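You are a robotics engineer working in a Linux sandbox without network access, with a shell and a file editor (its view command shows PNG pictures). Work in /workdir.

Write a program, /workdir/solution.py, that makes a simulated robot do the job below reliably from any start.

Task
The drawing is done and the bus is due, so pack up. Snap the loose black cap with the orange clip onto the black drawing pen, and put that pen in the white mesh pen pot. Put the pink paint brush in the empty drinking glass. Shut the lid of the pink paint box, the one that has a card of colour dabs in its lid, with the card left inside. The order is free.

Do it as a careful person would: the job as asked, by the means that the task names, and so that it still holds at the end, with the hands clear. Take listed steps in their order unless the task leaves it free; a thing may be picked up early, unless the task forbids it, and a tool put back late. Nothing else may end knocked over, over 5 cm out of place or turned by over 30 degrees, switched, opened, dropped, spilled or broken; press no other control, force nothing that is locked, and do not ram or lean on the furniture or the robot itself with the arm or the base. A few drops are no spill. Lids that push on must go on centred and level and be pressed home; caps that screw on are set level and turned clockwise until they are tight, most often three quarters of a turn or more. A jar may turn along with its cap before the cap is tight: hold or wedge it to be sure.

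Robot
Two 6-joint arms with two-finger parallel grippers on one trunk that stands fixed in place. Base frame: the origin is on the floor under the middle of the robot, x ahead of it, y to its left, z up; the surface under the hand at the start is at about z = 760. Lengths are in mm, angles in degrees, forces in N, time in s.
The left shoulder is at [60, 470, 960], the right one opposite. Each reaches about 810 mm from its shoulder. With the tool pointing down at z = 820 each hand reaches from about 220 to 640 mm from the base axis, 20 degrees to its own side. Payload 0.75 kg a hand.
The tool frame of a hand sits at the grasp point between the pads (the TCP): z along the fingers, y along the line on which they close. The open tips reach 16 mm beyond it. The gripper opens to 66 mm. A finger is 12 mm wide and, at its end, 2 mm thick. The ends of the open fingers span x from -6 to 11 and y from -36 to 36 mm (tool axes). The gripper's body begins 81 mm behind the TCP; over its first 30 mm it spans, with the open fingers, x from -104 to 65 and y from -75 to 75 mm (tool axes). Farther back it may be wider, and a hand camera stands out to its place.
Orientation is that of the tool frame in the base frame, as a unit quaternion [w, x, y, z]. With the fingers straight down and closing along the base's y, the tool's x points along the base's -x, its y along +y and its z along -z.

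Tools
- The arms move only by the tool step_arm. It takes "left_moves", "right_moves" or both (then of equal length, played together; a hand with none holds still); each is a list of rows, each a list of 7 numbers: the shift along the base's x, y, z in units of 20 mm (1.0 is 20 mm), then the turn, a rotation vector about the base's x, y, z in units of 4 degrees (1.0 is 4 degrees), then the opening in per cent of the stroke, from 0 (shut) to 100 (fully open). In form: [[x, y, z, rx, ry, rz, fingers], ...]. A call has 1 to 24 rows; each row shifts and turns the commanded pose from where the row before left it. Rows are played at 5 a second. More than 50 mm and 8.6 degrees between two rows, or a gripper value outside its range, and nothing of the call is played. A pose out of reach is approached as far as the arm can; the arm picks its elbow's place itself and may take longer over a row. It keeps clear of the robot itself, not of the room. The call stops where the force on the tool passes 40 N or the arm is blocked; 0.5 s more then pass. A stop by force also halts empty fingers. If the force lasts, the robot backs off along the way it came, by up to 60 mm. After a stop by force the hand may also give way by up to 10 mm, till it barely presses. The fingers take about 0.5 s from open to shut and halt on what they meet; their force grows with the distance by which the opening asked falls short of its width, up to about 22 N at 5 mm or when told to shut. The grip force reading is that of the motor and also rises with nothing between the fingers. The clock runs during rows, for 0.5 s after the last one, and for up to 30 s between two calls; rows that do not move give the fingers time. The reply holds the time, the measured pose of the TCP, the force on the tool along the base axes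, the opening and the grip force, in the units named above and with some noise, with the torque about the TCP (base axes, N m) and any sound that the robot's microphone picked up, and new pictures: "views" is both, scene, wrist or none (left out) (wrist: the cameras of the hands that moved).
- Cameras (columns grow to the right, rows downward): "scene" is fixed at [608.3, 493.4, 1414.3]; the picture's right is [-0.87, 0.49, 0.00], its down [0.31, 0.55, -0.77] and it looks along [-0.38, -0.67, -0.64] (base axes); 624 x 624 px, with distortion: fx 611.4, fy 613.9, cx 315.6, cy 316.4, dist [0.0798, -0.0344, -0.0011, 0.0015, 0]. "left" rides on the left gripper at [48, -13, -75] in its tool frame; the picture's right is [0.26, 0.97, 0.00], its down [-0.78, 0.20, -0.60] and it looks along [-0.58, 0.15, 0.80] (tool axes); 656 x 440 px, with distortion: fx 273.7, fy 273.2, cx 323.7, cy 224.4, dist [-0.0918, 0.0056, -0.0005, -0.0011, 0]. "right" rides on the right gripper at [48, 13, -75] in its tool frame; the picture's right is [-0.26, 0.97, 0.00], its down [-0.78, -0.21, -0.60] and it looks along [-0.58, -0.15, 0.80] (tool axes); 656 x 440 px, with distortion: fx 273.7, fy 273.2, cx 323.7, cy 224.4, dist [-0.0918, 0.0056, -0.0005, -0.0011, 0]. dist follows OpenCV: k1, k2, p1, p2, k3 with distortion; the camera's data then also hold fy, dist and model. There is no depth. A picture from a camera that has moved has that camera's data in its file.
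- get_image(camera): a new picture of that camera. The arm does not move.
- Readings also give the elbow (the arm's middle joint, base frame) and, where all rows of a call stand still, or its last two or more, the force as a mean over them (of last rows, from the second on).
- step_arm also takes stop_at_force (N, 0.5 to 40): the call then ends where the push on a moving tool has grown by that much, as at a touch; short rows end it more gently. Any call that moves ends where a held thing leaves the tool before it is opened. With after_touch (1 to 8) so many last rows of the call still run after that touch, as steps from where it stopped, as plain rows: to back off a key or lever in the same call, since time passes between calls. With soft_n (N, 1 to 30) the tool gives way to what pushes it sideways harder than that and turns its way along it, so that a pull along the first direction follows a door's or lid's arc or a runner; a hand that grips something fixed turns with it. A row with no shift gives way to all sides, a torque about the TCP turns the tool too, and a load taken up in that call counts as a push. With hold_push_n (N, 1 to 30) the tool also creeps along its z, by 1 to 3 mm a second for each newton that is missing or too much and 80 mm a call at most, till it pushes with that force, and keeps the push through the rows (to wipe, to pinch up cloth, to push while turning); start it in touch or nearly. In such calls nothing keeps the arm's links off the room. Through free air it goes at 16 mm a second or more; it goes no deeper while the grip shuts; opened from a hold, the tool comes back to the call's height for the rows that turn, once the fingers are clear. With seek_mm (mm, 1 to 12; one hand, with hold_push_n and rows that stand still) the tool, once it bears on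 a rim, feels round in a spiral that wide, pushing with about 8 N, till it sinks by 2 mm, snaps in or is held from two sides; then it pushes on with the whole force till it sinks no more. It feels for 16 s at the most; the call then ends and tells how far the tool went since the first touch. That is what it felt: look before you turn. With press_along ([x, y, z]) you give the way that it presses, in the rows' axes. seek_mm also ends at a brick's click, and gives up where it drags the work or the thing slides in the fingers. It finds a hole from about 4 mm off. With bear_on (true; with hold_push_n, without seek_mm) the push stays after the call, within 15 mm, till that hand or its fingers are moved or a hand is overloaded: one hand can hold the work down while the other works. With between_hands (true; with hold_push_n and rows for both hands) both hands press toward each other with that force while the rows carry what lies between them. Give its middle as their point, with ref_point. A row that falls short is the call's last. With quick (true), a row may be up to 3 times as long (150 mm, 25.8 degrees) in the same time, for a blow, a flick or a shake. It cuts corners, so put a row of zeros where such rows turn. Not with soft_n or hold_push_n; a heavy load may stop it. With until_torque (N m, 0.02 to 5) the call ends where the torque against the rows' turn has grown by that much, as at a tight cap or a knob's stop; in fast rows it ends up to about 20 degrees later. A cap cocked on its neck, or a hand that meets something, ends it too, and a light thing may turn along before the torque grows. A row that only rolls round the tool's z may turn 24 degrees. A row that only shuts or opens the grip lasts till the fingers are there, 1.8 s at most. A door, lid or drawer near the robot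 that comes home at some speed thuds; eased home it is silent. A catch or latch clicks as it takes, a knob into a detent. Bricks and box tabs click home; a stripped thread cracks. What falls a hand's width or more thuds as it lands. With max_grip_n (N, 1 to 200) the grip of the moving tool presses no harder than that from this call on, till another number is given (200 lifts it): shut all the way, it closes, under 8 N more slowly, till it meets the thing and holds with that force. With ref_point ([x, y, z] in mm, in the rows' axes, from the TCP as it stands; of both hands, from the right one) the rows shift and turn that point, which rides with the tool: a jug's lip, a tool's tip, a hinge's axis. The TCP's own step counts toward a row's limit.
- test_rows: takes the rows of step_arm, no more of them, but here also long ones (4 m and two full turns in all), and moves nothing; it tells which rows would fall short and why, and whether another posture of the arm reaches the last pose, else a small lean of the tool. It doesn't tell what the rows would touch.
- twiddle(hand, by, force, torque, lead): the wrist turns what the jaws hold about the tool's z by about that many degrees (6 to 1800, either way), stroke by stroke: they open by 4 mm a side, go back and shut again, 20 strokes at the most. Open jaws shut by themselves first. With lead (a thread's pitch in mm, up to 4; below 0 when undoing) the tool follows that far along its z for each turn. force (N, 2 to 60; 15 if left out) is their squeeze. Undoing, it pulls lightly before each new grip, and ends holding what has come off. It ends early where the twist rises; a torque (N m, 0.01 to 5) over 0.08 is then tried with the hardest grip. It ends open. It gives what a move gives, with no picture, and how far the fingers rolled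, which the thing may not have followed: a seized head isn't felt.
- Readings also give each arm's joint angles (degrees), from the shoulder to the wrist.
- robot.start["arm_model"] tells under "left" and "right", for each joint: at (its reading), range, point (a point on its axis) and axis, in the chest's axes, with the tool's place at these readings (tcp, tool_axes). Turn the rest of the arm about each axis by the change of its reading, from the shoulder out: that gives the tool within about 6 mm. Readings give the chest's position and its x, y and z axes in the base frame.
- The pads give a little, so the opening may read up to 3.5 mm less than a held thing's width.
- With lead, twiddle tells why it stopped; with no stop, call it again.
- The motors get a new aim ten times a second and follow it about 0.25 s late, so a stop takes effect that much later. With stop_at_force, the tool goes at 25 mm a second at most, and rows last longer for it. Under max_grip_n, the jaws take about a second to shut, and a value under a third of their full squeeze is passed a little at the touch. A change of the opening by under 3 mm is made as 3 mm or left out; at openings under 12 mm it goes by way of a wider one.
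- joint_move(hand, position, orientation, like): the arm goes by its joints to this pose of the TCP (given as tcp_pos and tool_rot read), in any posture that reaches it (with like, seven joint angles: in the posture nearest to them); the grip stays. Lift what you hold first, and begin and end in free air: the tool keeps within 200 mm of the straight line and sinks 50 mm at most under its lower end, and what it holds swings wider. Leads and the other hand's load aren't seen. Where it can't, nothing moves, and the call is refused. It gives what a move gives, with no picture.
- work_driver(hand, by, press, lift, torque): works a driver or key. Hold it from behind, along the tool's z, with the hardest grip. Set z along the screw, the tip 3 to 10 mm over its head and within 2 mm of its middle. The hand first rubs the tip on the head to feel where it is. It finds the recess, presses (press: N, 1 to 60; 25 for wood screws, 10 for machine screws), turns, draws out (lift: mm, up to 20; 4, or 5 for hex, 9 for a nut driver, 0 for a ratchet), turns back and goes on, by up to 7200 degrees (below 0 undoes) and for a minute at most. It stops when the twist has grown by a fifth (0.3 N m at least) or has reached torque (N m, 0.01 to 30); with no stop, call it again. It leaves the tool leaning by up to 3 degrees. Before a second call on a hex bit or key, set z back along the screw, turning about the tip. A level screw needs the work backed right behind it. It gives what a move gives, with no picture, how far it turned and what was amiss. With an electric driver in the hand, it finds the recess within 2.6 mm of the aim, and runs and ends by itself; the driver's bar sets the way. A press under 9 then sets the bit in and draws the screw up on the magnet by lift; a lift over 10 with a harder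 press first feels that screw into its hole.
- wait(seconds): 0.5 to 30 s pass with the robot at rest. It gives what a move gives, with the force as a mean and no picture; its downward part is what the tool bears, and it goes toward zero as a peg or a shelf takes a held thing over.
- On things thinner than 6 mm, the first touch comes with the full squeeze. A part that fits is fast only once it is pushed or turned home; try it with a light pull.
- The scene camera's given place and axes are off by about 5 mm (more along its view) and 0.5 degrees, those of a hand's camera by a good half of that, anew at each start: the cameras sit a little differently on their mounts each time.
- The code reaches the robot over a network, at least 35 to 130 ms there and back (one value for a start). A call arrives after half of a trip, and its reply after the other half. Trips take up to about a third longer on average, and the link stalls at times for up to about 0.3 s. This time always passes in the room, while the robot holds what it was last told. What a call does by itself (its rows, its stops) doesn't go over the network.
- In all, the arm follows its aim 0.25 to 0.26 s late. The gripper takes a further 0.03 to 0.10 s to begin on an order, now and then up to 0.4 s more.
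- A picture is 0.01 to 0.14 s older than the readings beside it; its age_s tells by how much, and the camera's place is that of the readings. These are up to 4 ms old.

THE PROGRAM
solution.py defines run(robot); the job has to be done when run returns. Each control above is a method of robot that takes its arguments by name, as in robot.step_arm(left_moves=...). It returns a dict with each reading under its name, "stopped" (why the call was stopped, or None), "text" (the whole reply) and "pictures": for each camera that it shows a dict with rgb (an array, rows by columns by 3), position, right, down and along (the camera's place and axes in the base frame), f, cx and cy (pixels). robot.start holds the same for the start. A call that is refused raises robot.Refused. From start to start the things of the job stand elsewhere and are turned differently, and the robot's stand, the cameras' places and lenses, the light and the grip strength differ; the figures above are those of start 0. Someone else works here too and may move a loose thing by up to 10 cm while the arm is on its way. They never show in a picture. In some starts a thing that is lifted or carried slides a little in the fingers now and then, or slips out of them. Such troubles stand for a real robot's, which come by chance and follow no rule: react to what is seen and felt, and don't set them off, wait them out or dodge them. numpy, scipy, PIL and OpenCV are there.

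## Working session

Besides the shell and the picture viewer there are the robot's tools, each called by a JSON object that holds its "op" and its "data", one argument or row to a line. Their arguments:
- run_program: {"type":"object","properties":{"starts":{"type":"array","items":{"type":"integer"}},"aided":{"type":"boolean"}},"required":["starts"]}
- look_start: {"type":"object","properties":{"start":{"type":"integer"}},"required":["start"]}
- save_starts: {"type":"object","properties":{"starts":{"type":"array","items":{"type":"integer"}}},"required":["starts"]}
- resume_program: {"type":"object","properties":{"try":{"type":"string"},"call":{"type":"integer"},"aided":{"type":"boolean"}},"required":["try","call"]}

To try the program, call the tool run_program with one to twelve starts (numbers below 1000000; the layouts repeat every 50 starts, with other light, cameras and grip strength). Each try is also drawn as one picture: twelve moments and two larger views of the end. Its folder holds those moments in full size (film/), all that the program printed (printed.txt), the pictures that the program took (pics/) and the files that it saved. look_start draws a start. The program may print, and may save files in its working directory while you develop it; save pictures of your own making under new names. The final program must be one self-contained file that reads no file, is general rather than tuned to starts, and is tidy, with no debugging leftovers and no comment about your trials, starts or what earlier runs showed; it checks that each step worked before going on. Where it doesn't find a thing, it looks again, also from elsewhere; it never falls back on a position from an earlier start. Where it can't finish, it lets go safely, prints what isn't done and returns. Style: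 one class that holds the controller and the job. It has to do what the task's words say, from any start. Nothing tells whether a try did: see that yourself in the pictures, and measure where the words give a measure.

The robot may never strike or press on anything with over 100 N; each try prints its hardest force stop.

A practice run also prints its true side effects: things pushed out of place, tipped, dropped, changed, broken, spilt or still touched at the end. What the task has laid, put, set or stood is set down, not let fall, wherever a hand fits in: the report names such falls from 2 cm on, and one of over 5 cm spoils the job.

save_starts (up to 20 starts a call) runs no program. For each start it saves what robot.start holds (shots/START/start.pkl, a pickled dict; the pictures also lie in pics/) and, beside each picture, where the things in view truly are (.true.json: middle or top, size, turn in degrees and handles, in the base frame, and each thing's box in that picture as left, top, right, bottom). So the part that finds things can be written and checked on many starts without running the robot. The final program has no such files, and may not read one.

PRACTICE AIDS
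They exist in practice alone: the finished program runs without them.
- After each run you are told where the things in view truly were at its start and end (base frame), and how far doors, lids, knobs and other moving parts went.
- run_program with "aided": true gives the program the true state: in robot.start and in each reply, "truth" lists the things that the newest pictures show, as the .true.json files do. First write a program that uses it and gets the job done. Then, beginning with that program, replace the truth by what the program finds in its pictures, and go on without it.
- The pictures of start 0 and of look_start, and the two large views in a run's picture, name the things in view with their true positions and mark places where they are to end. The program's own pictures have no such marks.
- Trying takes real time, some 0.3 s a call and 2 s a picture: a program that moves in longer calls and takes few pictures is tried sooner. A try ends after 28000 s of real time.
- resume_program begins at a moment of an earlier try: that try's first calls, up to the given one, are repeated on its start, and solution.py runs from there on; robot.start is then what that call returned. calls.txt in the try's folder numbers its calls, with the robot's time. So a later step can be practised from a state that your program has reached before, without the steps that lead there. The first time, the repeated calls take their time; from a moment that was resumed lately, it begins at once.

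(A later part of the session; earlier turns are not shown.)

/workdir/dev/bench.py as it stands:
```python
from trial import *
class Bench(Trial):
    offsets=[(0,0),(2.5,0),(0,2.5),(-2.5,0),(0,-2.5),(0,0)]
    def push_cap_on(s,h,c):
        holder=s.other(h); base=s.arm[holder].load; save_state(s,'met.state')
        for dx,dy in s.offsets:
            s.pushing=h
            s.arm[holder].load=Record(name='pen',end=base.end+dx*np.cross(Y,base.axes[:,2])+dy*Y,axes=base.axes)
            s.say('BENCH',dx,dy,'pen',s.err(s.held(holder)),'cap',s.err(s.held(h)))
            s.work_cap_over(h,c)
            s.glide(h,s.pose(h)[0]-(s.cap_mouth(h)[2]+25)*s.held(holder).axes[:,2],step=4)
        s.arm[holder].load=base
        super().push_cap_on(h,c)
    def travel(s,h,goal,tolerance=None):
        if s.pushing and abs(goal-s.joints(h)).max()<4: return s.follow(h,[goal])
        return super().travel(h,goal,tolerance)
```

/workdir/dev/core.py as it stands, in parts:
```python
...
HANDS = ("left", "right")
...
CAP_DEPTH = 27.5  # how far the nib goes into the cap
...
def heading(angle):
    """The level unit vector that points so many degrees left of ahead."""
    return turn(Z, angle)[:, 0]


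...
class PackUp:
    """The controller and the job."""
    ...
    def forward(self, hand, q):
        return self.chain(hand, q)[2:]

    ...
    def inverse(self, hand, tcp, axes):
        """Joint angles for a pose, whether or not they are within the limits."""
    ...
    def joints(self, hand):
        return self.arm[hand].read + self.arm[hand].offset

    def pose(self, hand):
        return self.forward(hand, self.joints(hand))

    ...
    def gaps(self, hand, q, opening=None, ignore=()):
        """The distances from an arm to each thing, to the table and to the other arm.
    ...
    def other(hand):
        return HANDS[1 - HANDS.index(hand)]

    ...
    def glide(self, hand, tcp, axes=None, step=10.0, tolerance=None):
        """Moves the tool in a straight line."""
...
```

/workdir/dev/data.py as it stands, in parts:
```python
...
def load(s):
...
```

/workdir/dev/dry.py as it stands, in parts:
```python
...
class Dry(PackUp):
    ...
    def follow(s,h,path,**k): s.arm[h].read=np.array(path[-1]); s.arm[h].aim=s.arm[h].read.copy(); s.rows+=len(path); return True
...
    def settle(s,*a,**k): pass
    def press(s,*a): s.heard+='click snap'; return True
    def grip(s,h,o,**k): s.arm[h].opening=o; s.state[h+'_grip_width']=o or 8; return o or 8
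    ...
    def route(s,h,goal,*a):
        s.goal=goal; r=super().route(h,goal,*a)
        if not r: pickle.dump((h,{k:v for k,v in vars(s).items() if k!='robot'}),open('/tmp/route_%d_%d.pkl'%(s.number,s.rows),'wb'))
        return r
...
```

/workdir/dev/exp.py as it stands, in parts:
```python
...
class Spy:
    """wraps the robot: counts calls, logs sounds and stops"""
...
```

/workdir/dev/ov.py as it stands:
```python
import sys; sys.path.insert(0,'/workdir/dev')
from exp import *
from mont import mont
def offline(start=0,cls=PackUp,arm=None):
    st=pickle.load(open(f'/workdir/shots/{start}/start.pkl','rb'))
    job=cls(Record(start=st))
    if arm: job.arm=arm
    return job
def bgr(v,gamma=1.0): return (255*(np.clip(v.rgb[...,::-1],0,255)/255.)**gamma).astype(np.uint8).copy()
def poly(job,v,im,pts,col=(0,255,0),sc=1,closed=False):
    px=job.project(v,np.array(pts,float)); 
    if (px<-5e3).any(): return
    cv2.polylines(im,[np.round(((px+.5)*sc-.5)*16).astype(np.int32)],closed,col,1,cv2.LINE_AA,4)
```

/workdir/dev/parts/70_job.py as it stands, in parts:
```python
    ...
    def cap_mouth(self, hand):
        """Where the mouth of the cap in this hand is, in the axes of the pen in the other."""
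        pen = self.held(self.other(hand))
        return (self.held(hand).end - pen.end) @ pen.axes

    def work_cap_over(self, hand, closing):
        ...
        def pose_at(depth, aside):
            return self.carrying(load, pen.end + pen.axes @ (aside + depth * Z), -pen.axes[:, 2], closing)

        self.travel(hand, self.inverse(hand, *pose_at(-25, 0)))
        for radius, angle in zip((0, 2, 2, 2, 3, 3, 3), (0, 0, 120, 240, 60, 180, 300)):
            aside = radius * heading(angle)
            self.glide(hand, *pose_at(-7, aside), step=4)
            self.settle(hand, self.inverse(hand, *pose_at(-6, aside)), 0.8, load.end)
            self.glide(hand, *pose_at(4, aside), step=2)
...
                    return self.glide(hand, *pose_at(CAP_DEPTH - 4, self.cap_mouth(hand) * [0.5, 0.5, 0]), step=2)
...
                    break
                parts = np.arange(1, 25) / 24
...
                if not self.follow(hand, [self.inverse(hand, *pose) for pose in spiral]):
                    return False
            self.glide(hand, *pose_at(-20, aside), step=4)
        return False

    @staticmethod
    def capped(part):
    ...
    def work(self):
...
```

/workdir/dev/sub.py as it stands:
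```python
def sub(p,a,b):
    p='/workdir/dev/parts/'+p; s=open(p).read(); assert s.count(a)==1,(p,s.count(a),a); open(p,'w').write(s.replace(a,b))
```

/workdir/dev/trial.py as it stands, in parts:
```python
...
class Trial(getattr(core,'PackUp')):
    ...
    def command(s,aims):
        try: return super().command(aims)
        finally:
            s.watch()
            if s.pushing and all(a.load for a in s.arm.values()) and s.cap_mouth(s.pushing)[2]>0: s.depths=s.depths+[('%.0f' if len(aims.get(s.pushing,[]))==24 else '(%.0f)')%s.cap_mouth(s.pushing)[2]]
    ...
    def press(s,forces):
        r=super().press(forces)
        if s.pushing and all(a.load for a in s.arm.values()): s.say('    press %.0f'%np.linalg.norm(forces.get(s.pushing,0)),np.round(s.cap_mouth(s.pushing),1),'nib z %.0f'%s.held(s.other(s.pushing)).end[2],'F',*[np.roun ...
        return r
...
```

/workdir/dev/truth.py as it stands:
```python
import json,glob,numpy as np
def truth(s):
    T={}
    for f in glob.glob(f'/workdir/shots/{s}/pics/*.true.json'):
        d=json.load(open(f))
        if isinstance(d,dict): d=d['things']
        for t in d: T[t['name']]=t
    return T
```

{"op": "resume_program", "data": {
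  "try": "033_start3",
  "call": 114,
  "aided": true
}}

```text
start 3: the program ran to its end; ended at 825 s after 211 calls; force stops 0; side effects: pen/cap is still touched; picture: runs/037_start3/film.png
truly, at the start (base frame, mm): black drawing pen middle [480.0, -103.0, 765.0], turned 0.0 degrees; pen pot middle [560.0, -130.0, 809.0], turned -90.0 degrees; round paint brush middle [339.0, -243.0, 763.0], turned 72.0 degrees; drinking glass middle [449.0, -241.0, 813.0], turned -38.0 degrees; new paint box lid middle [489.0, 80.0, 836.0], turned to 112.7 degrees (shut 0.0, open 185.0); new olive paint pan middle [375.0, 74.0, 775.0], turned -90.0 degrees; new umber paint pan middle [375.0, 92.0, 775.0], turned -90.0 degrees; new sepia paint pan middle [375.0, 55.0, 775.0], turned -90.0 degrees; new sap green paint pan middle [375.0, 111.0, 775.0], turned -90.0 degrees; new slate paint pan middle [375.0, 37.0, 775.0], turned -90.0 degrees; new sienna paint pan middle [375.0, 130.0, 775.0], turned -90.0 degrees; new black paint pan middle [375.0, 18.0, 775.0], turned -90.0 degrees; new turquoise paint pan middle [396.0, 74.0, 775.0], turned -90.0 degrees; new indigo paint pan middle [396.0, 92.0, 775.0], turned -90.0 degrees; colour swatch card middle [487.0, 80.0, 834.0], turned -90.0 degrees; new mint green paint pan middle [396.0, 55.0, 775.0], turned -90.0 degrees
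truly, at the end (base frame, mm): black drawing pen middle [407.0, -59.0, 888.0], turned 103.0 degrees; pen pot middle [560.0, -130.0, 809.0], turned -90.0 degrees; round paint brush middle [339.0, -243.0, 763.0], turned 72.0 degrees; drinking glass middle [449.0, -241.0, 813.0], turned -38.0 degrees; new paint box lid middle [398.0, 82.0, 788.0], turned to -0.0 degrees (shut 0.0, open 185.0); black pen cap middle [408.0, -48.0, 942.0], turned -65.0 degrees; new paint box middle [399.0, 82.0, 771.0], turned -90.0 degrees; used paint box lid middle [645.0, 68.0, 773.0], turned to 183.2 degrees (shut 0.0, open 185.0); desk lamp plug middle [390.0, -410.0, 772.0], turned -90.0 degrees; used sand paint pan middle [728.0, 18.0, 775.0], turned 90.0 degrees; used deep yellow paint pan middle [728.0, 37.0, 775.0], turned 90.0 degrees; used lemon yellow paint pan middle [728.0, 55.0, 775.0], turned 90.0 degrees; used orange paint pan middle [728.0, 74.0, 775.0], turned 90.0 degrees; used rose red paint pan middle [749.0, 18.0, 775.0], turned 90.0 degrees; used ochre paint pan middle [728.0, 93.0, 775.0], turned 90.0 degrees; used vermilion paint pan middle [749.0, 37.0, 775.0], turned 90.0 degrees
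truly, parts that move: new paint box lid turns from 0 (shut) to 185 (open) degrees: 112.7 at the start, -0 to 112.7 on the way, -0 at the end; used paint box lid turns from 0 (shut) to 185 (open) degrees: 183.2 at the start, 183.2 to 183.2 on the way, 183.2 at the end; top sketchbook page turns from 0 (shut) to 178 (open) degrees: -0 at the start, -0 to -0 on the way, -0 at the end; pocket journal cover turns from 0 (shut) to 180 (open) degrees: 180 at the start, 180 to 180 on the way, 180 at the end; desk lamp switch slides from 0 (shut) to 2 (open) mm: -0 at the start, -0 to -0 on the way, -0 at the end
```

```bash
cd /workdir; cut -c1-200 runs/037_start3/out.txt | grep -v check | head -70
```

```text
12 t231 found cap 0.41 err [-0.6  1.2  0.5] tilt 0/0 3 views
22 t251 found pen 0.28 err [0.6 1.  0. ] tilt 90/90 3 views
22 t251   pick pen right [  0.2   1.    1.  -18.   -1. ] score 18 [ 45.  43.  80. -17.  43. -33.]
28 t266   hover moved False 0.33 [-0.2 -0.2  0. ]
32 t271     grip right 8.2 tip z 1.5 drift [-0.6  0.1  0.5]
34 t274   picked along 59.1 off 5.4 slant 87.9 width 8.2
34 t274   pick cap left [ 0.2  1.   1.  -0.7 -0.3] score 17 [ 54.  50.  65.   8.  51. -29.]
40 t292   hover moved False 0.18 [0.  0.5 0. ]
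43 t297     grip left 10.9 tip z 17.3 drift [-0.4 -0.   0.2]
45 t299   picked along 25.9 off -0.4 slant 163.6 width 10.9
45 t299   meeting (86, array([408., -63., 822., -94., 165.,  56., -80.]))
59 t353   inspect pen 12.9 3 | was along 59.1 off 5.4 slant 87.9 err [-1.4 -0.7  0.9] tilt 15/14 | now along 59.1 off 7.8 slant 86.3 err [0.8 0.6 0.7] tilt 14/14
state saved at call 59 t 353.1
59 t353 BENCH 0 0 pen err [0.8 0.6 0.7] tilt 14/14 cap err [ 2.9  1.4 -0.1] tilt 69/69
77 t414     worked over True (3) 6 8 10 12 13 17 18 (26) [ 0.6 -1.8 26.5]
78 t417 BENCH 2.5 0 pen err [ 2.9  1.  -0.2] tilt 14/14 cap err [ 0.4  2.2 -0.7] tilt 14/14
90 t461     worked over True (1) 5 8 10 12 14 17 19 (24) [-1.1 -1.3 23.8]
91 t464 BENCH 0 2.5 pen err [ 1.5 -1.9  0.4] tilt 14/14 cap err [ 0.2  1.8 -0.5] tilt 14/14
140 t626     worked over True (4) 5 7 9 9 9 (6) 5 8 9 10 10 10 (1) 6 8 11 10 10 10 (6) 6 7 10 13 15 16 18 (22) [ 0.8 -1.5 22.1]
141 t629 BENCH -2.5 0 pen err [-1.9 -0.6  0.3] tilt 14/14 cap err [ 1.1  1.4 -2. ] tilt 13/13
151 t667     worked over True (1) 7 9 11 14 16 19 (21) [ 2.6 -0.  20.9]
152 t670 BENCH 0 -2.5 pen err [-0.5  2.  -0.4] tilt 14/14 cap err [ 0.6  1.2 -1.4] tilt 13/13
167 t712     worked over True (8) 8 10 12 14 16 19 (24) [ 0.7  2.9 23.7]
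168 t715 BENCH 0 0 pen err [0.5 0.4 0.1] tilt 14/14 cap err [ 1.3  1.1 -2.1] tilt 13/13
183 t757     worked over True (5) 8 10 11 14 15 18 (21) [-0.7  0.  20.7]
199 t802     worked over True (9) 8 11 13 14 16 19 (21) [-0.9 -0.4 20.7]
200 t804     press 3 [ 0.3 -0.9 28.7] nib z 950 F 7 11
201 t805     press 6 [ 0.5 -0.9 29. ] nib z 951 F 14 16
202 t806     press 9 [ 0.6 -0.7 28.9] nib z 950 F 15 16
203 t807     press 12 [ 0.6 -0.7 28.9] nib z 950 F 14 17
204 t808     press 15 [ 0.7 -0.6 28.9] nib z 949 F 15 19
  [call 205 t 808.3 ] heard: snap
205 t808     press 18 [ 1.   0.  29.8] nib z 949 F 22 22
206 t811     press 0 [ 0.6 -0.2 29.6] nib z 950 F 25 9
211 t825 DONE cap_pen
state saved at call 211 t 824.7
```

```bash
cd /workdir/dev
python3 - <<'E'
from sub import sub
sub('70_job.py','''                parts = np.arange(1, 25) / 24
                spiral = [pose_at(top + 2 * part, aside + 3.2 * (1 - part if top % 4 else part) * heading(1080 * part))
                          for part in parts]
                if not self.follow(hand, [self.inverse(hand, *pose) for pose in spiral]):
                    return False
                if self.cap_mouth(hand)[2] > 17:
                    return self.glide(hand, *pose_at(CAP_DEPTH - 4, self.cap_mouth(hand) * [0.5, 0.5, 0]), step=2)
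                if self.cap_mouth(hand)[2] < top - 3:
                    break
''','''                depth = self.cap_mouth(hand)[2]
                if depth > 17:
                    return self.glide(hand, *pose_at(CAP_DEPTH - 4, self.cap_mouth(hand) * [0.5, 0.5, 0]), step=2)
                if depth < top - 5:
                    break
                parts = np.arange(1, 25) / 24
                widest = 3 + 0.6 * max(top - depth, 0) * (depth > 6)  # wider if the nib is in but it lags
                spiral = [pose_at(top + 2 * part, aside + radius * heading(1080 * part))
                          for part, radius in zip(parts, widest * (1 - parts if top % 4 else parts))]
                if not self.follow(hand, [self.inverse(hand, *pose) for pose in spiral]):
                    return False
''')
sub('70_job.py','for top in range(4, 24, 2):','for top in range(4, 26, 2):')
s=open('dry.py').read()
a=s.index("    def command(s,h,aims"); b=s.index("    def settle")
s=s[:a]+"    def command(s,aims): return True\n    def relax(s,*h): pass\n"+s[b:]
s=s.replace("s.heard+='click'","s.heard+='click snap'")
open('dry.py','w').write(s)
s=open('trial.py').read()
s=s.replace("*[round(np.linalg.norm(s.state[h+'_contact_force'])) for h in HANDS])","*[np.round(s.state[h+'_contact_force']) for h in HANDS])")
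open('trial.py','w').write(s)
E
./build.sh; export OMP_NUM_THREADS=1; (timeout 3000 python3 dry.py q > /tmp/dry.txt 2>&1 &); cat lg.sh; cat > ../solution.py <<'E'
import sys; sys.path.insert(0,'/workdir/dev')
from trial import *
def run(robot):
    Trial(Spy(robot)).work()
E
sleep 570; cat /tmp/dry.txt | cut -c1-250
```

```text
#!/bin/bash
# lg.sh run: the notable lines of each start
for d in /workdir/runs/$1_start*; do echo "== $d"; grep -E 'TROUBLE|FAILED|MOVED|SLID|push |True|refused|stopped|stands in|inspect|picked|set down' $d/out.txt | grep -v 'since the first touch' | sed -e 's/ down is.*//' -e 's/| was along/| was/' -e 's/| now along/| now/' | cut -c1-${2:-190}; done
0 box [400.  80.]: OK  blind 0 rows 1388 looks 40 cpu 76
1 box [450.  80.]: OK  blind 0 rows 1441 looks 40 cpu 80
2 box [400. 230.]: OK  blind 0 rows 1363 looks 40 cpu 78
3 box [400.  80.]: OK  blind 0 rows 1277 looks 40 cpu 71
4 box [400. 130.]: OK | no clear way for the right arm stow>lower_into>travel  blind 0 rows 1604 looks 44 cpu 100
5 box [450. 130.]: OK  blind 0 rows 1418 looks 40 cpu 67
6 box [400. 130.]: OK  blind 0 rows 1452 looks 40 cpu 76
7 box [400. 130.]: OK  blind 0 rows 1572 looks 43 cpu 93
8 box [400.  80.]: OK  blind 0 rows 1432 looks 40 cpu 73
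9 box [400. 130.]: OK  blind 0 rows 1534 looks 40 cpu 83
10 box [400. 230.]: OK  blind 0 rows 1240 looks 37 cpu 62
11 box [450.  80.]: OK  blind 0 rows 1467 looks 40 cpu 69
12 box [400. 130.]: OK  blind 0 rows 1384 looks 40 cpu 76
```

```bash
cd /workdir/dev; pgrep -f dry.py | head -3; tail -n +14 /tmp/dry.txt | cut -c1-250; ls /tmp/route_*; cat ../solution.py
```

```text
13 box [450. 130.]: OK  blind 0 rows 1350 looks 40 cpu 76
14 box [400. 130.]: OK  blind 0 rows 1377 looks 40 cpu 74
15 box [400. 130.]: OK  blind 0 rows 1394 looks 40 cpu 74
16 box [450. 280.]: OK  blind 0 rows 1287 looks 40 cpu 73
17 box [400. 230.]: OK  blind 0 rows 1390 looks 40 cpu 81
18 box [400. 230.]: OK  blind 0 rows 1244 looks 37 cpu 61
19 box [400. 130.]: OK  blind 0 rows 1397 looks 40 cpu 74
20 box [400. 230.]: OK  blind 0 rows 1275 looks 37 cpu 61
21 box [400.  80.]: OK  blind 0 rows 1348 looks 40 cpu 71
22 box [400. 130.]: OK | the hands cannot meet to pass the brush on stow>fetch>hand_over  blind 0 rows 1585 looks 47 cpu 94
23 box [400. 130.]: OK  blind 0 rows 1253 looks 37 cpu 57
24 box [400.  80.]: OK  blind 0 rows 1394 looks 40 cpu 75
25 box [400. 230.]: OK  blind 0 rows 1183 looks 37 cpu 64
26 box [400. 230.]: OK  blind 0 rows 1301 looks 37 cpu 62
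27 box [400. 130.]: OK  blind 0 rows 1516 looks 40 cpu 72
28 box [450. 280.]: OK  blind 0 rows 1410 looks 43 cpu 79
29 box [400. 230.]: OK  blind 0 rows 1269 looks 37 cpu 56
/tmp/route_4_1408.pkl
/tmp/route_9_790.pkl
import sys; sys.path.insert(0,'/workdir/dev')
from trial import *
def run(robot):
    Trial(Spy(robot)).work()
```

```bash
cd /workdir/dev; export OMP_NUM_THREADS=1; cat > t17.py <<'E'
from dry import *
h,d=pickle.load(open(sys.argv[1],'rb')); job=Dry.__new__(Dry); vars(job).update(d)
for q in (job.joints(h),job.goal): print(np.round(q),np.round(job.forward(h,q)[0]),np.round(job.gaps(h,q)))
o=job.other(h); print(o,np.round(job.joints(o)),np.round(job.pose(o)[0]),job.arm[h].load and job.arm[h].load.name, list(job.vessels),list(job.rods)); print('\n'.join(job.out[-6:]))
for i in range(3): t0=time.time(); r=PackUp.route(job,h,job.goal); print(r and len(r),time.time()-t0)
E
python3 t17.py /tmp/route_4_1408.pkl
```

```text
[ 20.  15. 126. -15.  53. 146.] [ 340. -410.  813.] [257. 147.  90. 655.  32. 387. 385.  75.  21. 239.]
[  49.   11.  116. -113.   41.  -66.] [ 483. -167. 1008.] [ 65.  19. 167. 446. 249. 265. 260. 150. 114.  47.]
left [ 46.  38.  63.  40.  43. -34.] [452. -58. 973.] brush ['pot', 'glass'] []
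  let go right capped pen [566. -80. 830.] [0.3 0.  1. ]
  find glass ['r', 'r', 'r']
  find brush ['r', 'r', 'r']
  pick brush right [0.8 0.3 0.5 0.  0.9] score 40 [ 59.  40.  88. -13.  65. 143.]
  plan_stow right glass (45, array([111.,  17.,  84.]), array([  48.,   28.,  120., -131.,   52.,  -41.]))
  watcher left (259, 24)
75 4.224405288696289
73 4.5605504512786865
None 7.588365793228149
```

{"op": "run_program", "data": {
  "starts": [18,19,20,21,23,24,25,26,29],
  "aided": true
}}

```text
start 18: the program ran to its end; ended at 629 s after 299 calls; force stops 0; side effects: none; picture: runs/038_start18/film.png
truly, at the start (base frame, mm): black drawing pen middle [480.0, 47.0, 765.0], turned 0.0 degrees; pen pot middle [547.0, -8.0, 809.0], turned -93.0 degrees; round paint brush middle [387.0, -15.0, 763.0], turned -74.0 degrees; drinking glass middle [495.0, -182.0, 813.0], turned -119.0 degrees; new paint box lid middle [489.0, 230.0, 836.0], turned to 112.7 degrees (shut 0.0, open 185.0); black pen cap middle [390.0, 129.0, 778.0], turned -90.0 degrees; colour swatch card middle [487.0, 230.0, 834.0], turned -90.0 degrees; new black paint pan middle [375.0, 168.0, 775.0], turned -90.0 degrees; new slate paint pan middle [375.0, 187.0, 775.0], turned -90.0 degrees; new sepia paint pan middle [375.0, 205.0, 775.0], turned -90.0 degrees; desk lamp plug middle [390.0, -260.0, 772.0], turned -90.0 degrees; new olive paint pan middle [375.0, 224.0, 775.0], turned -90.0 degrees; new deep green paint pan middle [396.0, 168.0, 775.0], turned -90.0 degrees; new cobalt paint pan middle [396.0, 187.0, 775.0], turned -90.0 degrees; new mint green paint pan middle [396.0, 205.0, 775.0], turned -90.0 degrees; new umber paint pan middle [375.0, 242.0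, 775.0], turned -90.0 degrees
truly, at the end (base frame, mm): black drawing pen middle [540.0, 2.0, 823.0], turned 115.0 degrees; pen pot middle [547.0, -8.0, 809.0], turned -93.0 degrees; round paint brush middle [504.0, -202.0, 852.0], turned -71.0 degrees; drinking glass middle [495.0, -182.0, 813.0], turned -119.0 degrees; new paint box lid middle [395.0, 233.0, 788.0], turned to -0.0 degrees (shut 0.0, open 185.0); desk lamp cord middle [340.0, -381.0, 767.0]; desk lamp plug middle [390.0, -260.0, 772.0], turned -90.0 degrees; new paint box middle [396.0, 233.0, 771.0], turned -91.0 degrees; glass water jug middle [459.0, 597.0, 873.0], turned -90.0 degrees; desk lamp middle [479.0, -590.0, 988.0], turned 110.0 degrees; desk lamp switch middle [396.0, -571.0, 782.0], slid to -0.0 (shut 0.0, open 2.0)
truly, parts that move: new paint box lid turns from 0 (shut) to 185 (open) degrees: 112.7 at the start, -0 to 112.7 on the way, -0 at the end; pocket journal cover turns from 0 (shut) to 180 (open) degrees: 180 at the start, 180 to 180 on the way, 180 at the end; desk lamp switch slides from 0 (shut) to 2 (open) mm: -0 at the start, -0 to -0 on the way, -0 at the end; top sketchbook page turns from 0 (shut) to 178 (open) degrees: -0 at the start, -0 to -0 on the way, -0 at the end; used paint box lid turns from 0 (shut) to 185 (open) degrees: 183.2 at the start, 183.2 to 183.2 on the way, 183.2 at the end

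start 19: the program ran to its end; ended at 756 s after 350 calls; force stops 0; side effects: none; picture: runs/038_start19/film.png
truly, at the start (base frame, mm): black drawing pen middle [480.0, -53.0, 765.0], turned 0.0 degrees; pen pot middle [560.0, -80.0, 809.0], turned -90.0 degrees; round paint brush middle [375.0, -209.0, 763.0], turned 25.0 degrees; drinking glass middle [515.0, -351.0, 813.0], turned -51.0 degrees; new paint box lid middle [489.0, 130.0, 836.0], turned to 112.7 degrees (shut 0.0, open 185.0); new slate paint pan middle [375.0, 87.0, 775.0], turned -90.0 degrees; new sepia paint pan middle [375.0, 105.0, 775.0], turned -90.0 degrees; new black paint pan middle [375.0, 68.0, 775.0], turned -90.0 degrees; new olive paint pan middle [375.0, 124.0, 775.0], turned -90.0 degrees; new umber paint pan middle [375.0, 142.0, 775.0], turned -90.0 degrees; black pen cap middle [390.0, 29.0, 778.0], turned -90.0 degrees; new cobalt paint pan middle [396.0, 87.0, 775.0], turned -90.0 degrees; new mint green paint pan middle [396.0, 105.0, 775.0], turned -90.0 degrees; new deep green paint pan middle [396.0, 68.0, 775.0], turned -90.0 degrees; new sap green paint pan middle [375.0, 161.0, 775.0], turned -90.0 degrees; new turquoise paint pan middle [396.0, 124.0, 775.0], turned -90.0 degrees
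truly, at the end (base frame, mm): black drawing pen middle [540.0, -79.0, 833.0], turned -106.0 degrees; pen pot middle [560.0, -80.0, 809.0], turned -90.0 degrees; round paint brush middle [535.0, -358.0, 852.0], turned -19.0 degrees; drinking glass middle [515.0, -351.0, 813.0], turned -51.0 degrees; new paint box lid middle [399.0, 130.0, 788.0], turned to -0.0 degrees (shut 0.0, open 185.0); desk lamp plug middle [390.0, -360.0, 772.0], turned -90.0 degrees; glass water jug middle [459.0, 497.0, 873.0], turned -90.0 degrees; desk lamp cord middle [340.0, -481.0, 767.0]; new paint box middle [400.0, 130.0, 771.0], turned -90.0 degrees
truly, parts that move: new paint box lid turns from 0 (shut) to 185 (open) degrees: 112.7 at the start, -0 to 112.7 on the way, -0 at the end; desk lamp switch slides from 0 (shut) to 2 (open) mm: -0 at the start, -0 to -0 on the way, -0 at the end; pocket journal cover turns from 0 (shut) to 180 (open) degrees: 180 at the start, 180 to 180 on the way, 180 at the end; top sketchbook page turns from 0 (shut) to 178 (open) degrees: -0 at the start, -0 to -0 on the way, -0 at the end; used paint box lid turns from 0 (shut) to 185 (open) degrees: 183.2 at the start, 183.2 to 183.2 on the way, 183.2 at the end
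Trouble: the cap is no longer where it was

start 20: the program ran to its end; ended at 637 s after 308 calls; force stops 0; side effects: none; picture: runs/038_start20/film.png
truly, at the start (base frame, mm): black drawing pen middle [480.0, 47.0, 765.0], turned 0.0 degrees; pen pot middle [560.0, 20.0, 809.0], turned -90.0 degrees; round paint brush middle [372.0, 2.0, 763.0], turned 42.0 degrees; drinking glass middle [520.0, -238.0, 813.0], turned -17.0 degrees; new paint box lid middle [489.0, 230.0, 836.0], turned to 112.7 degrees (shut 0.0, open 185.0); desk lamp plug middle [390.0, -260.0, 772.0], turned -90.0 degrees; colour swatch card middle [487.0, 230.0, 834.0], turned -90.0 degrees; new sepia paint pan middle [375.0, 205.0, 775.0], turned -90.0 degrees; new olive paint pan middle [375.0, 224.0, 775.0], turned -90.0 degrees; new slate paint pan middle [375.0, 187.0, 775.0], turned -90.0 degrees; new umber paint pan middle [375.0, 242.0, 775.0], turned -90.0 degrees; new black paint pan middle [375.0, 168.0, 775.0], turned -90.0 degrees; new sap green paint pan middle [375.0, 261.0, 775.0], turned -90.0 degrees; new mint green paint pan middle [396.0, 205.0, 775.0], turned -90.0 degrees; new turquoise paint pan middle [396.0, 224.0, 775.0], turned -90.0 degrees; new cobalt paint pan middle [396.0, 187.0, 775.0], turned -90.0 degrees
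truly, at the end (base frame, mm): black drawing pen middle [557.0, 23.0, 820.0], turned 136.0 degrees; pen pot middle [560.0, 20.0, 809.0], turned -90.0 degrees; round paint brush middle [535.0, -253.0, 852.0], turned -40.0 degrees; drinking glass middle [520.0, -238.0, 813.0], turned -17.0 degrees; new paint box lid middle [399.0, 231.0, 788.0], turned to -0.0 degrees (shut 0.0, open 185.0); desk lamp cord middle [340.0, -382.0, 767.0]; desk lamp plug middle [390.0, -260.0, 772.0], turned -90.0 degrees; new paint box middle [399.0, 231.0, 771.0], turned -90.0 degrees; desk lamp middle [479.0, -590.0, 988.0], turned 110.0 degrees; glass water jug middle [459.0, 597.0, 873.0], turned -90.0 degrees; desk lamp switch middle [395.0, -571.0, 782.0], slid to -0.0 (shut 0.0, open 2.0)
truly, parts that move: new paint box lid turns from 0 (shut) to 185 (open) degrees: 112.7 at the start, 0 to 112.7 on the way, -0 at the end; desk lamp switch slides from 0 (shut) to 2 (open) mm: -0 at the start, -0 to -0 on the way, -0 at the end; pocket journal cover turns from 0 (shut) to 180 (open) degrees: 180 at the start, 180 to 180 on the way, 180 at the end; used paint box lid turns from 0 (shut) to 185 (open) degrees: 183.2 at the start, 183.2 to 183.2 on the way, 183.2 at the end; top sketchbook page turns from 0 (shut) to 178 (open) degrees: -0 at the start, -0 to -0 on the way, -0 at the end

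start 21: the program ran to its end; ended at 743 s after 342 calls; force stops 0; side effects: none; picture: runs/038_start21/film.png
truly, at the start (base frame, mm): black drawing pen middle [480.0, -103.0, 765.0], turned 0.0 degrees; pen pot middle [545.0, -153.0, 809.0], turned -2.0 degrees; round paint brush middle [343.0, -173.0, 763.0], turned -64.0 degrees; drinking glass middle [503.0, -317.0, 813.0], turned 105.0 degrees; new paint box lid middle [489.0, 80.0, 836.0], turned to 112.7 degrees (shut 0.0, open 185.0); colour swatch card middle [487.0, 80.0, 834.0], turned -90.0 degrees; new sienna paint pan middle [375.0, 130.0, 775.0], turned -90.0 degrees; new sap green paint pan middle [375.0, 111.0, 775.0], turned -90.0 degrees; new umber paint pan middle [375.0, 92.0, 775.0], turned -90.0 degrees; new teal paint pan middle [396.0, 130.0, 775.0], turned -90.0 degrees; new sky blue paint pan middle [396.0, 111.0, 775.0], turned -90.0 degrees; new olive paint pan middle [375.0, 74.0, 775.0], turned -90.0 degrees; new indigo paint pan middle [396.0, 92.0, 775.0], turned -90.0 degrees; new turquoise paint pan middle [396.0, 74.0, 775.0], turned -90.0 degrees; new sepia paint pan middle [375.0, 55.0, 775.0], turned -90.0 degrees; new rose red paint pan middle [416.0, 130.0, 775.0], turned -90.0 degrees
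truly, at the end (base frame, mm): black drawing pen middle [583.0, -257.0, 832.0], turned -134.0 degrees; pen pot middle [568.0, -245.0, 809.0], turned -2.0 degrees; round paint brush middle [514.0, -335.0, 852.0], turned -58.0 degrees; drinking glass middle [503.0, -317.0, 813.0], turned 105.0 degrees; new paint box lid middle [398.0, 81.0, 788.0], turned to -0.0 degrees (shut 0.0, open 185.0); rosemary sprig middle [438.0, 444.0, 884.0], turned -91.0 degrees; rosemary sprig middle [441.0, 415.0, 879.0], turned -85.0 degrees; glass water jug middle [459.0, 447.0, 873.0], turned -90.0 degrees; desk lamp plug middle [390.0, -410.0, 772.0], turned -90.0 degrees; desk lamp cord middle [340.0, -532.0, 767.0]; new paint box middle [399.0, 81.0, 771.0], turned -90.0 degrees
truly, parts that move: new paint box lid turns from 0 (shut) to 185 (open) degrees: 112.7 at the start, -0 to 112.7 on the way, -0 at the end; desk lamp switch slides from 0 (shut) to 2 (open) mm: -0 at the start, -0 to -0 on the way, -0 at the end; pocket journal cover turns from 0 (shut) to 180 (open) degrees: 180 at the start, 180 to 180 on the way, 180 at the end; top sketchbook page turns from 0 (shut) to 178 (open) degrees: -0 at the start, -0 to -0 on the way, -0 at the end; used paint box lid turns from 0 (shut) to 185 (open) degrees: 183.2 at the start, 183.2 to 183.2 on the way, 183.2 at the end

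start 23: the program ran to its end; ended at 648 s after 300 calls; force stops 0; side effects: none; picture: runs/038_start23/film.png
truly, at the start (base frame, mm): black drawing pen middle [480.0, -53.0, 765.0], turned 0.0 degrees; pen pot middle [544.0, -43.0, 809.0], turned -88.0 degrees; round paint brush middle [333.0, -227.0, 763.0], turned 92.0 degrees; drinking glass middle [451.0, -201.0, 813.0], turned 169.0 degrees; new paint box lid middle [489.0, 130.0, 836.0], turned to 112.7 degrees (shut 0.0, open 185.0); new sepia paint pan middle [375.0, 105.0, 775.0], turned -90.0 degrees; new olive paint pan middle [375.0, 124.0, 775.0], turned -90.0 degrees; new slate paint pan middle [375.0, 87.0, 775.0], turned -90.0 degrees; black pen cap middle [390.0, 29.0, 778.0], turned -90.0 degrees; new umber paint pan middle [375.0, 142.0, 775.0], turned -90.0 degrees; new black paint pan middle [375.0, 68.0, 775.0], turned -90.0 degrees; new sap green paint pan middle [375.0, 161.0, 775.0], turned -90.0 degrees; colour swatch card middle [487.0, 130.0, 834.0], turned -90.0 degrees; new mint green paint pan middle [396.0, 105.0, 775.0], turned -90.0 degrees; new turquoise paint pan middle [396.0, 124.0, 775.0], turned -90.0 degrees; new cobalt paint pan middle [396.0, 87.0, 775.0], turned -90.0 degrees
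truly, at the end (base frame, mm): black drawing pen middle [538.0, -37.0, 822.0], turned 122.0 degrees; pen pot middle [544.0, -43.0, 809.0], turned -88.0 degrees; round paint brush middle [439.0, -178.0, 857.0], turned 119.0 degrees; drinking glass middle [451.0, -201.0, 813.0], turned 169.0 degrees; new paint box lid middle [398.0, 131.0, 788.0], turned to -0.0 degrees (shut 0.0, open 185.0); desk lamp plug middle [390.0, -360.0, 772.0], turned -90.0 degrees; glass water jug middle [459.0, 497.0, 873.0], turned -90.0 degrees; desk lamp cord middle [340.0, -481.0, 767.0]; new paint box middle [399.0, 131.0, 771.0], turned -90.0 degrees
truly, parts that move: new paint box lid turns from 0 (shut) to 185 (open) degrees: 112.7 at the start, -0 to 112.7 on the way, -0 at the end; desk lamp switch slides from 0 (shut) to 2 (open) mm: -0 at the start, -0 to -0 on the way, -0 at the end; pocket journal cover turns from 0 (shut) to 180 (open) degrees: 180 at the start, 180 to 180 on the way, 180 at the end; used paint box lid turns from 0 (shut) to 185 (open) degrees: 183.2 at the start, 183.2 to 183.2 on the way, 183.2 at the end; top sketchbook page turns from 0 (shut) to 178 (open) degrees: -0 at the start, -0 to -0 on the way, -0 at the end

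start 24: the program ran to its end; ended at 728 s after 324 calls; force stops 0; side effects: none; picture: runs/038_start24/film.png
truly, at the start (base frame, mm): black drawing pen middle [480.0, -103.0, 765.0], turned 0.0 degrees; pen pot middle [545.0, -174.0, 809.0], turned -87.0 degrees; round paint brush middle [356.0, -163.0, 763.0], turned -24.0 degrees; drinking glass middle [483.0, -294.0, 813.0], turned 110.0 degrees; new paint box lid middle [489.0, 80.0, 836.0], turned to 112.7 degrees (shut 0.0, open 185.0); new olive paint pan middle [375.0, 74.0, 775.0], turned -90.0 degrees; new sepia paint pan middle [375.0, 55.0, 775.0], turned -90.0 degrees; new umber paint pan middle [375.0, 92.0, 775.0], turned -90.0 degrees; new slate paint pan middle [375.0, 37.0, 775.0], turned -90.0 degrees; new sap green paint pan middle [375.0, 111.0, 775.0], turned -90.0 degrees; new black paint pan middle [375.0, 18.0, 775.0], turned -90.0 degrees; new sienna paint pan middle [375.0, 130.0, 775.0], turned -90.0 degrees; new turquoise paint pan middle [396.0, 74.0, 775.0], turned -90.0 degrees; new mint green paint pan middle [396.0, 55.0, 775.0], turned -90.0 degrees; new indigo paint pan middle [396.0, 92.0, 775.0], turned -90.0 degrees; colour swatch card middle [487.0, 80.0, 834.0], turned -90.0 degrees
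truly, at the end (base frame, mm): black drawing pen middle [563.0, -176.0, 832.0], turned 72.0 degrees; pen pot middle [545.0, -174.0, 809.0], turned -87.0 degrees; round paint brush middle [503.0, -302.0, 851.0], turned -18.0 degrees; drinking glass middle [483.0, -294.0, 813.0], turned 110.0 degrees; new paint box lid middle [397.0, 82.0, 788.0], turned to -0.0 degrees (shut 0.0, open 185.0); glass water jug middle [459.0, 447.0, 873.0], turned -90.0 degrees; desk lamp plug middle [390.0, -410.0, 772.0], turned -90.0 degrees; desk lamp cord middle [340.0, -532.0, 767.0]; new paint box middle [398.0, 82.0, 771.0], turned -90.0 degrees
truly, parts that move: new paint box lid turns from 0 (shut) to 185 (open) degrees: 112.7 at the start, -0 to 112.7 on the way, -0 at the end; desk lamp switch slides from 0 (shut) to 2 (open) mm: -0 at the start, -0 to -0 on the way, -0 at the end; pocket journal cover turns from 0 (shut) to 180 (open) degrees: 180 at the start, 180 to 180 on the way, 180 at the end; top sketchbook page turns from 0 (shut) to 178 (open) degrees: -0 at the start, -0 to -0 on the way, -0 at the end; used paint box lid turns from 0 (shut) to 185 (open) degrees: 183.2 at the start, 183.2 to 183.2 on the way, 183.2 at the end

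start 25: the program ran to its end; ended at 638 s after 299 calls; force stops 0; side effects: none; picture: runs/038_start25/film.png
truly, at the start (base frame, mm): black drawing pen middle [480.0, 47.0, 765.0], turned 0.0 degrees; pen pot middle [560.0, 20.0, 809.0], turned -90.0 degrees; round paint brush middle [396.0, -5.0, 763.0], turned -67.0 degrees; drinking glass middle [489.0, -273.0, 813.0], turned -32.0 degrees; new paint box lid middle [489.0, 230.0, 836.0], turned to 112.7 degrees (shut 0.0, open 185.0); desk lamp plug middle [390.0, -260.0, 772.0], turned -90.0 degrees; colour swatch card middle [487.0, 230.0, 834.0], turned -90.0 degrees; black pen cap middle [390.0, 129.0, 778.0], turned -90.0 degrees; new sepia paint pan middle [375.0, 205.0, 775.0], turned -90.0 degrees; new slate paint pan middle [375.0, 187.0, 775.0], turned -90.0 degrees; new olive paint pan middle [375.0, 224.0, 775.0], turned -90.0 degrees; new black paint pan middle [375.0, 168.0, 775.0], turned -90.0 degrees; new umber paint pan middle [375.0, 242.0, 775.0], turned -90.0 degrees; new sap green paint pan middle [375.0, 261.0, 775.0], turned -90.0 degrees; new mint green paint pan middle [396.0, 205.0, 775.0], turned -90.0 degrees; new cobalt paint pan middle [396.0, 187.0, 775.0], turned -90.0 degrees
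truly, at the end (base frame, mm): black drawing pen middle [551.0, 27.0, 823.0], turned 168.0 degrees; pen pot middle [560.0, 20.0, 809.0], turned -90.0 degrees; round paint brush middle [504.0, -257.0, 852.0], turned 42.0 degrees; drinking glass middle [489.0, -273.0, 813.0], turned -32.0 degrees; new paint box lid middle [399.0, 230.0, 788.0], turned to -0.0 degrees (shut 0.0, open 185.0); desk lamp cord middle [340.0, -382.0, 767.0]; desk lamp plug middle [390.0, -260.0, 772.0], turned -90.0 degrees; new paint box middle [400.0, 230.0, 771.0], turned -90.0 degrees; desk lamp middle [479.0, -590.0, 988.0], turned 110.0 degrees; desk lamp switch middle [395.0, -571.0, 782.0], slid to -0.0 (shut 0.0, open 2.0)
truly, parts that move: new paint box lid turns from 0 (shut) to 185 (open) degrees: 112.7 at the start, -0 to 112.7 on the way, -0 at the end; desk lamp switch slides from 0 (shut) to 2 (open) mm: -0 at the start, -0 to -0 on the way, -0 at the end; pocket journal cover turns from 0 (shut) to 180 (open) degrees: 180 at the start, 180 to 180 on the way, 180 at the end; top sketchbook page turns from 0 (shut) to 178 (open) degrees: -0 at the start, -0 to -0 on the way, -0 at the end; used paint box lid turns from 0 (shut) to 185 (open) degrees: 183.2 at the start, 183.2 to 183.2 on the way, 183.2 at the end

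start 26: the program ran to its end; ended at 768 s after 361 calls; force stops 0; side effects: none; picture: runs/038_start26/film.png
truly, at the start (base frame, mm): black drawing pen middle [480.0, 47.0, 765.0], turned 0.0 degrees; pen pot middle [560.0, 20.0, 809.0], turned -90.0 degrees; round paint brush middle [416.0, -68.0, 763.0], turned -172.0 degrees; drinking glass middle [484.0, -216.0, 813.0], turned 31.0 degrees; new paint box lid middle [489.0, 230.0, 836.0], turned to 112.7 degrees (shut 0.0, open 185.0); black pen cap middle [390.0, 129.0, 778.0], turned -90.0 degrees; new black paint pan middle [375.0, 168.0, 775.0], turned -90.0 degrees; new slate paint pan middle [375.0, 187.0, 775.0], turned -90.0 degrees; new sepia paint pan middle [375.0, 205.0, 775.0], turned -90.0 degrees; colour swatch card middle [487.0, 230.0, 834.0], turned -90.0 degrees; new deep green paint pan middle [396.0, 168.0, 775.0], turned -90.0 degrees; new cobalt paint pan middle [396.0, 187.0, 775.0], turned -90.0 degrees; new olive paint pan middle [375.0, 224.0, 775.0], turned -90.0 degrees; new mint green paint pan middle [396.0, 205.0, 775.0], turned -90.0 degrees; new violet paint pan middle [416.0, 168.0, 775.0], turned -90.0 degrees; new umber paint pan middle [375.0, 242.0, 775.0], turned -90.0 degrees
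truly, at the end (base frame, mm): black drawing pen middle [553.0, 19.0, 820.0], turned 91.0 degrees; pen pot middle [560.0, 20.0, 809.0], turned -90.0 degrees; round paint brush middle [503.0, -207.0, 852.0], turned 25.0 degrees; drinking glass middle [484.0, -216.0, 813.0], turned 31.0 degrees; new paint box lid middle [397.0, 231.0, 788.0], turned to -0.0 degrees (shut 0.0, open 185.0); desk lamp cord middle [340.0, -382.0, 767.0]; desk lamp plug middle [390.0, -260.0, 772.0], turned -90.0 degrees; new paint box middle [398.0, 231.0, 771.0], turned -90.0 degrees; rosemary sprig middle [438.0, 594.0, 884.0], turned -91.0 degrees; rosemary sprig middle [441.0, 565.0, 879.0], turned -85.0 degrees; desk lamp middle [479.0, -590.0, 988.0], turned 110.0 degrees; glass water jug middle [459.0, 597.0, 873.0], turned -90.0 degrees; desk lamp switch middle [395.0, -571.0, 782.0], slid to -0.0 (shut 0.0, open 2.0)
truly, parts that move: new paint box lid turns from 0 (shut) to 185 (open) degrees: 112.7 at the start, -0 to 112.7 on the way, -0 at the end; pocket journal cover turns from 0 (shut) to 180 (open) degrees: 180 at the start, 180 to 180 on the way, 180 at the end; used paint box lid turns from 0 (shut) to 185 (open) degrees: 183.2 at the start, 183.2 to 183.2 on the way, 183.2 at the end; top sketchbook page turns from 0 (shut) to 178 (open) degrees: -0 at the start, -0 to -0 on the way, -0 at the end; desk lamp switch slides from 0 (shut) to 2 (open) mm: -0 at the start, -0 to -0 on the way, -0 at the end

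start 29: the program ran to its end; ended at 700 s after 308 calls; force stops 0; side effects: none; picture: runs/038_start29/film.png
truly, at the start (base frame, mm): black drawing pen middle [480.0, 47.0, 765.0], turned 0.0 degrees; pen pot middle [560.0, 20.0, 809.0], turned -90.0 degrees; round paint brush middle [302.0, -75.0, 763.0], turned 92.0 degrees; drinking glass middle [465.0, -149.0, 813.0], turned 25.0 degrees; new paint box lid middle [489.0, 230.0, 836.0], turned to 112.7 degrees (shut 0.0, open 185.0); colour swatch card middle [487.0, 230.0, 834.0], turned -90.0 degrees; new olive paint pan middle [375.0, 224.0, 775.0], turned -90.0 degrees; new umber paint pan middle [375.0, 242.0, 775.0], turned -90.0 degrees; new sepia paint pan middle [375.0, 205.0, 775.0], turned -90.0 degrees; new sap green paint pan middle [375.0, 261.0, 775.0], turned -90.0 degrees; new slate paint pan middle [375.0, 187.0, 775.0], turned -90.0 degrees; new turquoise paint pan middle [396.0, 224.0, 775.0], turned -90.0 degrees; new indigo paint pan middle [396.0, 242.0, 775.0], turned -90.0 degrees; new mint green paint pan middle [396.0, 205.0, 775.0], turned -90.0 degrees; new sky blue paint pan middle [396.0, 261.0, 775.0], turned -90.0 degrees; new sienna paint pan middle [375.0, 280.0, 775.0], turned -90.0 degrees
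truly, at the end (base frame, mm): black drawing pen middle [553.0, 19.0, 820.0], turned 137.0 degrees; pen pot middle [560.0, 20.0, 809.0], turned -90.0 degrees; round paint brush middle [486.0, -153.0, 852.0], turned -13.0 degrees; drinking glass middle [465.0, -149.0, 813.0], turned 25.0 degrees; new paint box lid middle [397.0, 232.0, 788.0], turned to -0.0 degrees (shut 0.0, open 185.0); desk lamp cord middle [340.0, -382.0, 767.0]; desk lamp plug middle [390.0, -260.0, 772.0], turned -90.0 degrees; new paint box middle [398.0, 232.0, 771.0], turned -90.0 degrees; desk lamp middle [479.0, -590.0, 988.0], turned 110.0 degrees; desk lamp switch middle [395.0, -571.0, 782.0], slid to -0.0 (shut 0.0, open 2.0)
truly, parts that move: new paint box lid turns from 0 (shut) to 185 (open) degrees: 112.7 at the start, -0 to 112.7 on the way, -0 at the end; pocket journal cover turns from 0 (shut) to 180 (open) degrees: 180 at the start, 180 to 180 on the way, 180 at the end; top sketchbook page turns from 0 (shut) to 178 (open) degrees: -0 at the start, -0 to -0 on the way, -0 at the end; used paint box lid turns from 0 (shut) to 185 (open) degrees: 183.2 at the start, 183.2 to 183.2 on the way, 183.2 at the end; desk lamp switch slides from 0 (shut) to 2 (open) mm: -0 at the start, -0 to -0 on the way, -0 at the end
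```

```bash
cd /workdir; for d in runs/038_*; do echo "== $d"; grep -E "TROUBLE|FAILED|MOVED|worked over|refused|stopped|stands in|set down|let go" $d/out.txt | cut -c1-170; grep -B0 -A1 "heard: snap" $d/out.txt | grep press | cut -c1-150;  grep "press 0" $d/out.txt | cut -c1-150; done
```

```text
== runs/038_start18
116 t226     ~ MOVED box [-3.  2.  0.] to [395.0, 233.0, 788.0] None
188 t419     worked over True (3) 7 9 13 13 17 18 (23) [-0.5 -1.  22.5]
231 t506   let go left capped pen [764.0, 887.0] err [ 1.1  0.1 -0.8] tilt 20/20
238 t513   stands in True 0.55
290 t613   let go right brush [768.0, 954.0] err [ 2.5 -1.3  0.6] tilt 74/77
297 t620   stands in True 0.75
196 t426     press 24 [-1.3 -1.3 25.6] nib z 928 F [-7. 10. 11.] [ -2.  -4. -21.]
197 t429     press 0 [-1.  -1.2 25.6] nib z 929 F [-3.  5. -5.] [ 1.  1. -5.]
== runs/038_start19
148 t299     ~ MOVED pen [3. 2. 0.] to [483.0, -51.0, 765.0] 90
155 t316 TROUBLE cap_pen : Trouble('the cap is no longer where it was')
207 t465     worked over True (3) 4 10 12 12 17 18 (24) [-0.   1.4 23.8]
282 t624   let go right capped pen [777.0, 902.0] err [ 2.8 -0.7 -4.9] tilt 17/163
289 t631   stands in True 0.51
322 t705     ~ MOVED brush [-1.  3.  0.] to [374.0, -206.0, 763.0] 1
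341 t740   let go right brush [780.0, 959.0] err [ 2.8 -3.4 -6.3] tilt 74/68
348 t746   stands in True 0.73
215 t473     press 24 [-0.3  1.7 30.5] nib z 929 F [-8. 15. 11.] [  0.   0. -20.]
216 t475     press 0 [-0.4  1.4 30.9] nib z 930 F [  7. -12.   3.] [1. 1. 1.]
== runs/038_start20
193 t418     worked over True (6) 8 9 12 14 16 18 (25) [-1.2 -1.8 25.2]
240 t510   let go left capped pen [764.0, 886.0] err [ 0.3  1.6 -4.1] tilt 18/21
247 t516   stands in True 0.46
298 t619   let go right brush [770.0, 955.0] err [ 2.5 -1.4 -0.4] tilt 73/74
305 t626   stands in True 0.57
196 t422     press 9 [-0.7 -1.2 26.4] nib z 918 F [ 12. -11.  13.] [ -1.  -0. -13.]
197 t424     press 0 [-0.9 -1.2 26.3] nib z 917 F [ 14. -14.   6.] [ 3.  5. -1.]
== runs/038_start21
127 t252     ~ MOVED pot [ 24. -92.   0.] to [568.0, -245.0, 809.0] 0
208 t458     worked over True (4) 8 8 11 14 16 19 (25) [ 1.4 -0.9 25.3]
273 t607   let go right capped pen [776.0, 902.0] err [-0.1 -0.2 -4.8] tilt 17/164
280 t613   stands in True 0.73
333 t727   let go right brush [775.0, 958.0] err [ 3.1 -1.9 -3.3] tilt 74/72
340 t733   stands in True 0.73
214 t464     press 18 [ 0.9 -0.4 26.8] nib z 918 F [ 2. -3. 16.] [  1.  -3. -17.]
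215 t466     press 0 [ 1.2 -0.5 27.4] nib z 920 F [-13.  23.  -8.] [ 0. -1. -1.]
== runs/038_start23
194 t440     worked over True (8) 8 11 13 14 16 18 (27) [-1.3 -1.9 27. ]
228 t520   let go left capped pen [764.0, 885.0] err [ 0.3  0.9 -1.7] tilt 23/24
235 t526   stands in True 0.66
290 t629   let go right brush [768.0, 951.0] err [0.  2.2 6.2] tilt 72/90
297 t636   stands in True 0.73
195 t442     press 3 [-1.2 -1.2 29.4] nib z 934 F [ 4. -5.  8.] [  1.   0. -11.]
196 t444     press 0 [-1.3 -1.  29.4] nib z 934 F [-0. -1. -2.] [ 1.  2. -1.]
== runs/038_start24
185 t423     worked over True (3) 6 8 11 14 16 19 (23) [-0.3 -0.4 22.8]
257 t596   let go right capped pen [773.0, 898.0] err [-0.7 -0.  -0.4] tilt 16/163
264 t603   stands in True 0.67
315 t710   let go right brush [770.0, 955.0] err [ 1.  -0.8 -1.5] tilt 73/74
322 t717   stands in True 0.78
192 t430     press 21 [-1.4 -0.7 27.6] nib z 965 F [  8. -14.  20.] [  2.   0. -20.]
193 t432     press 0 [-1.6 -0.8 27.6] nib z 966 F [-3.  4. -4.] [ 3.  7. -4.]
== runs/038_start25
149 t288     ~ MOVED pen [3. 2. 0.] to [483.0, 49.0, 765.0] 90
159 t309     ~ MOVED cap [ 3. -1.  1.] to [393.0, 128.0, 779.0] 1
190 t426     worked over True (4) 9 10 13 15 17 19 (27) [ 0.7  2.2 26.6]
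227 t509   let go left capped pen [764.0, 890.0] err [-1.2  2.1 -2. ] tilt 17/17
234 t515   stands in True 0.63
289 t620   let go right brush [770.0, 955.0] err [ 2.4 -0.1  0. ] tilt 74/90
296 t627   stands in True 0.79
192 t429     press 6 [ 0.3  3.  27.9] nib z 923 F [-2.  1.  7.] [  2.   1. -13.]
193 t431     press 0 [ 0.3  3.  27.8] nib z 923 F [-8. 11. -6.] [-3. -1. -2.]
== runs/038_start26
205 t411     ~ MOVED pen [ 5. -0.  0.] to [485.0, 47.0, 765.0] 90
249 t544     worked over True (6) 7 9 12 14 16 18 (26) [-0.2 -0.1 25.5]
287 t628   let go left capped pen [763.0, 887.0] err [ 2.   4.2 -0.5] tilt 20/20
294 t635   stands in True 0.63
352 t754   let go right brush [773.0, 956.0] err [ 3.7 -2.1 -2. ] tilt 73/73
359 t761   stands in True 0.80
252 t548     press 9 [-0.7 -0.  27.8] nib z 930 F [ 6. -6. 13.] [ -3.  -8. -12.]
253 t550     press 0 [-1.1 -0.2 28.1] nib z 930 F [ 2. -2. -1.] [-3. -7. -2.]
== runs/038_start29
152 t323     ~ MOVED pen [3. 1. 0.] to [483.0, 48.0, 765.0] 90
199 t461     worked over True (5) 8 10 12 16 17 18 (22) [ 3.1  2.2 22.3]
235 t549   let go left capped pen [764.0, 886.0] err [ 0.   3.  -2.5] tilt 23/21
242 t556   stands in True 0.62
298 t682   let go right brush [774.0, 957.0] err [ 1.9 -0.4 -3.9] tilt 72/72
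305 t689   stands in True 0.81
201 t464     press 6 [ 1.7  2.2 30.6] nib z 934 F [ 6. -6.  9.] [ -2.  -0. -14.]
202 t466     press 0 [ 1.5  2.  31.1] nib z 934 F [ 16. -18.   6.] [-1.  3. -3.]
```

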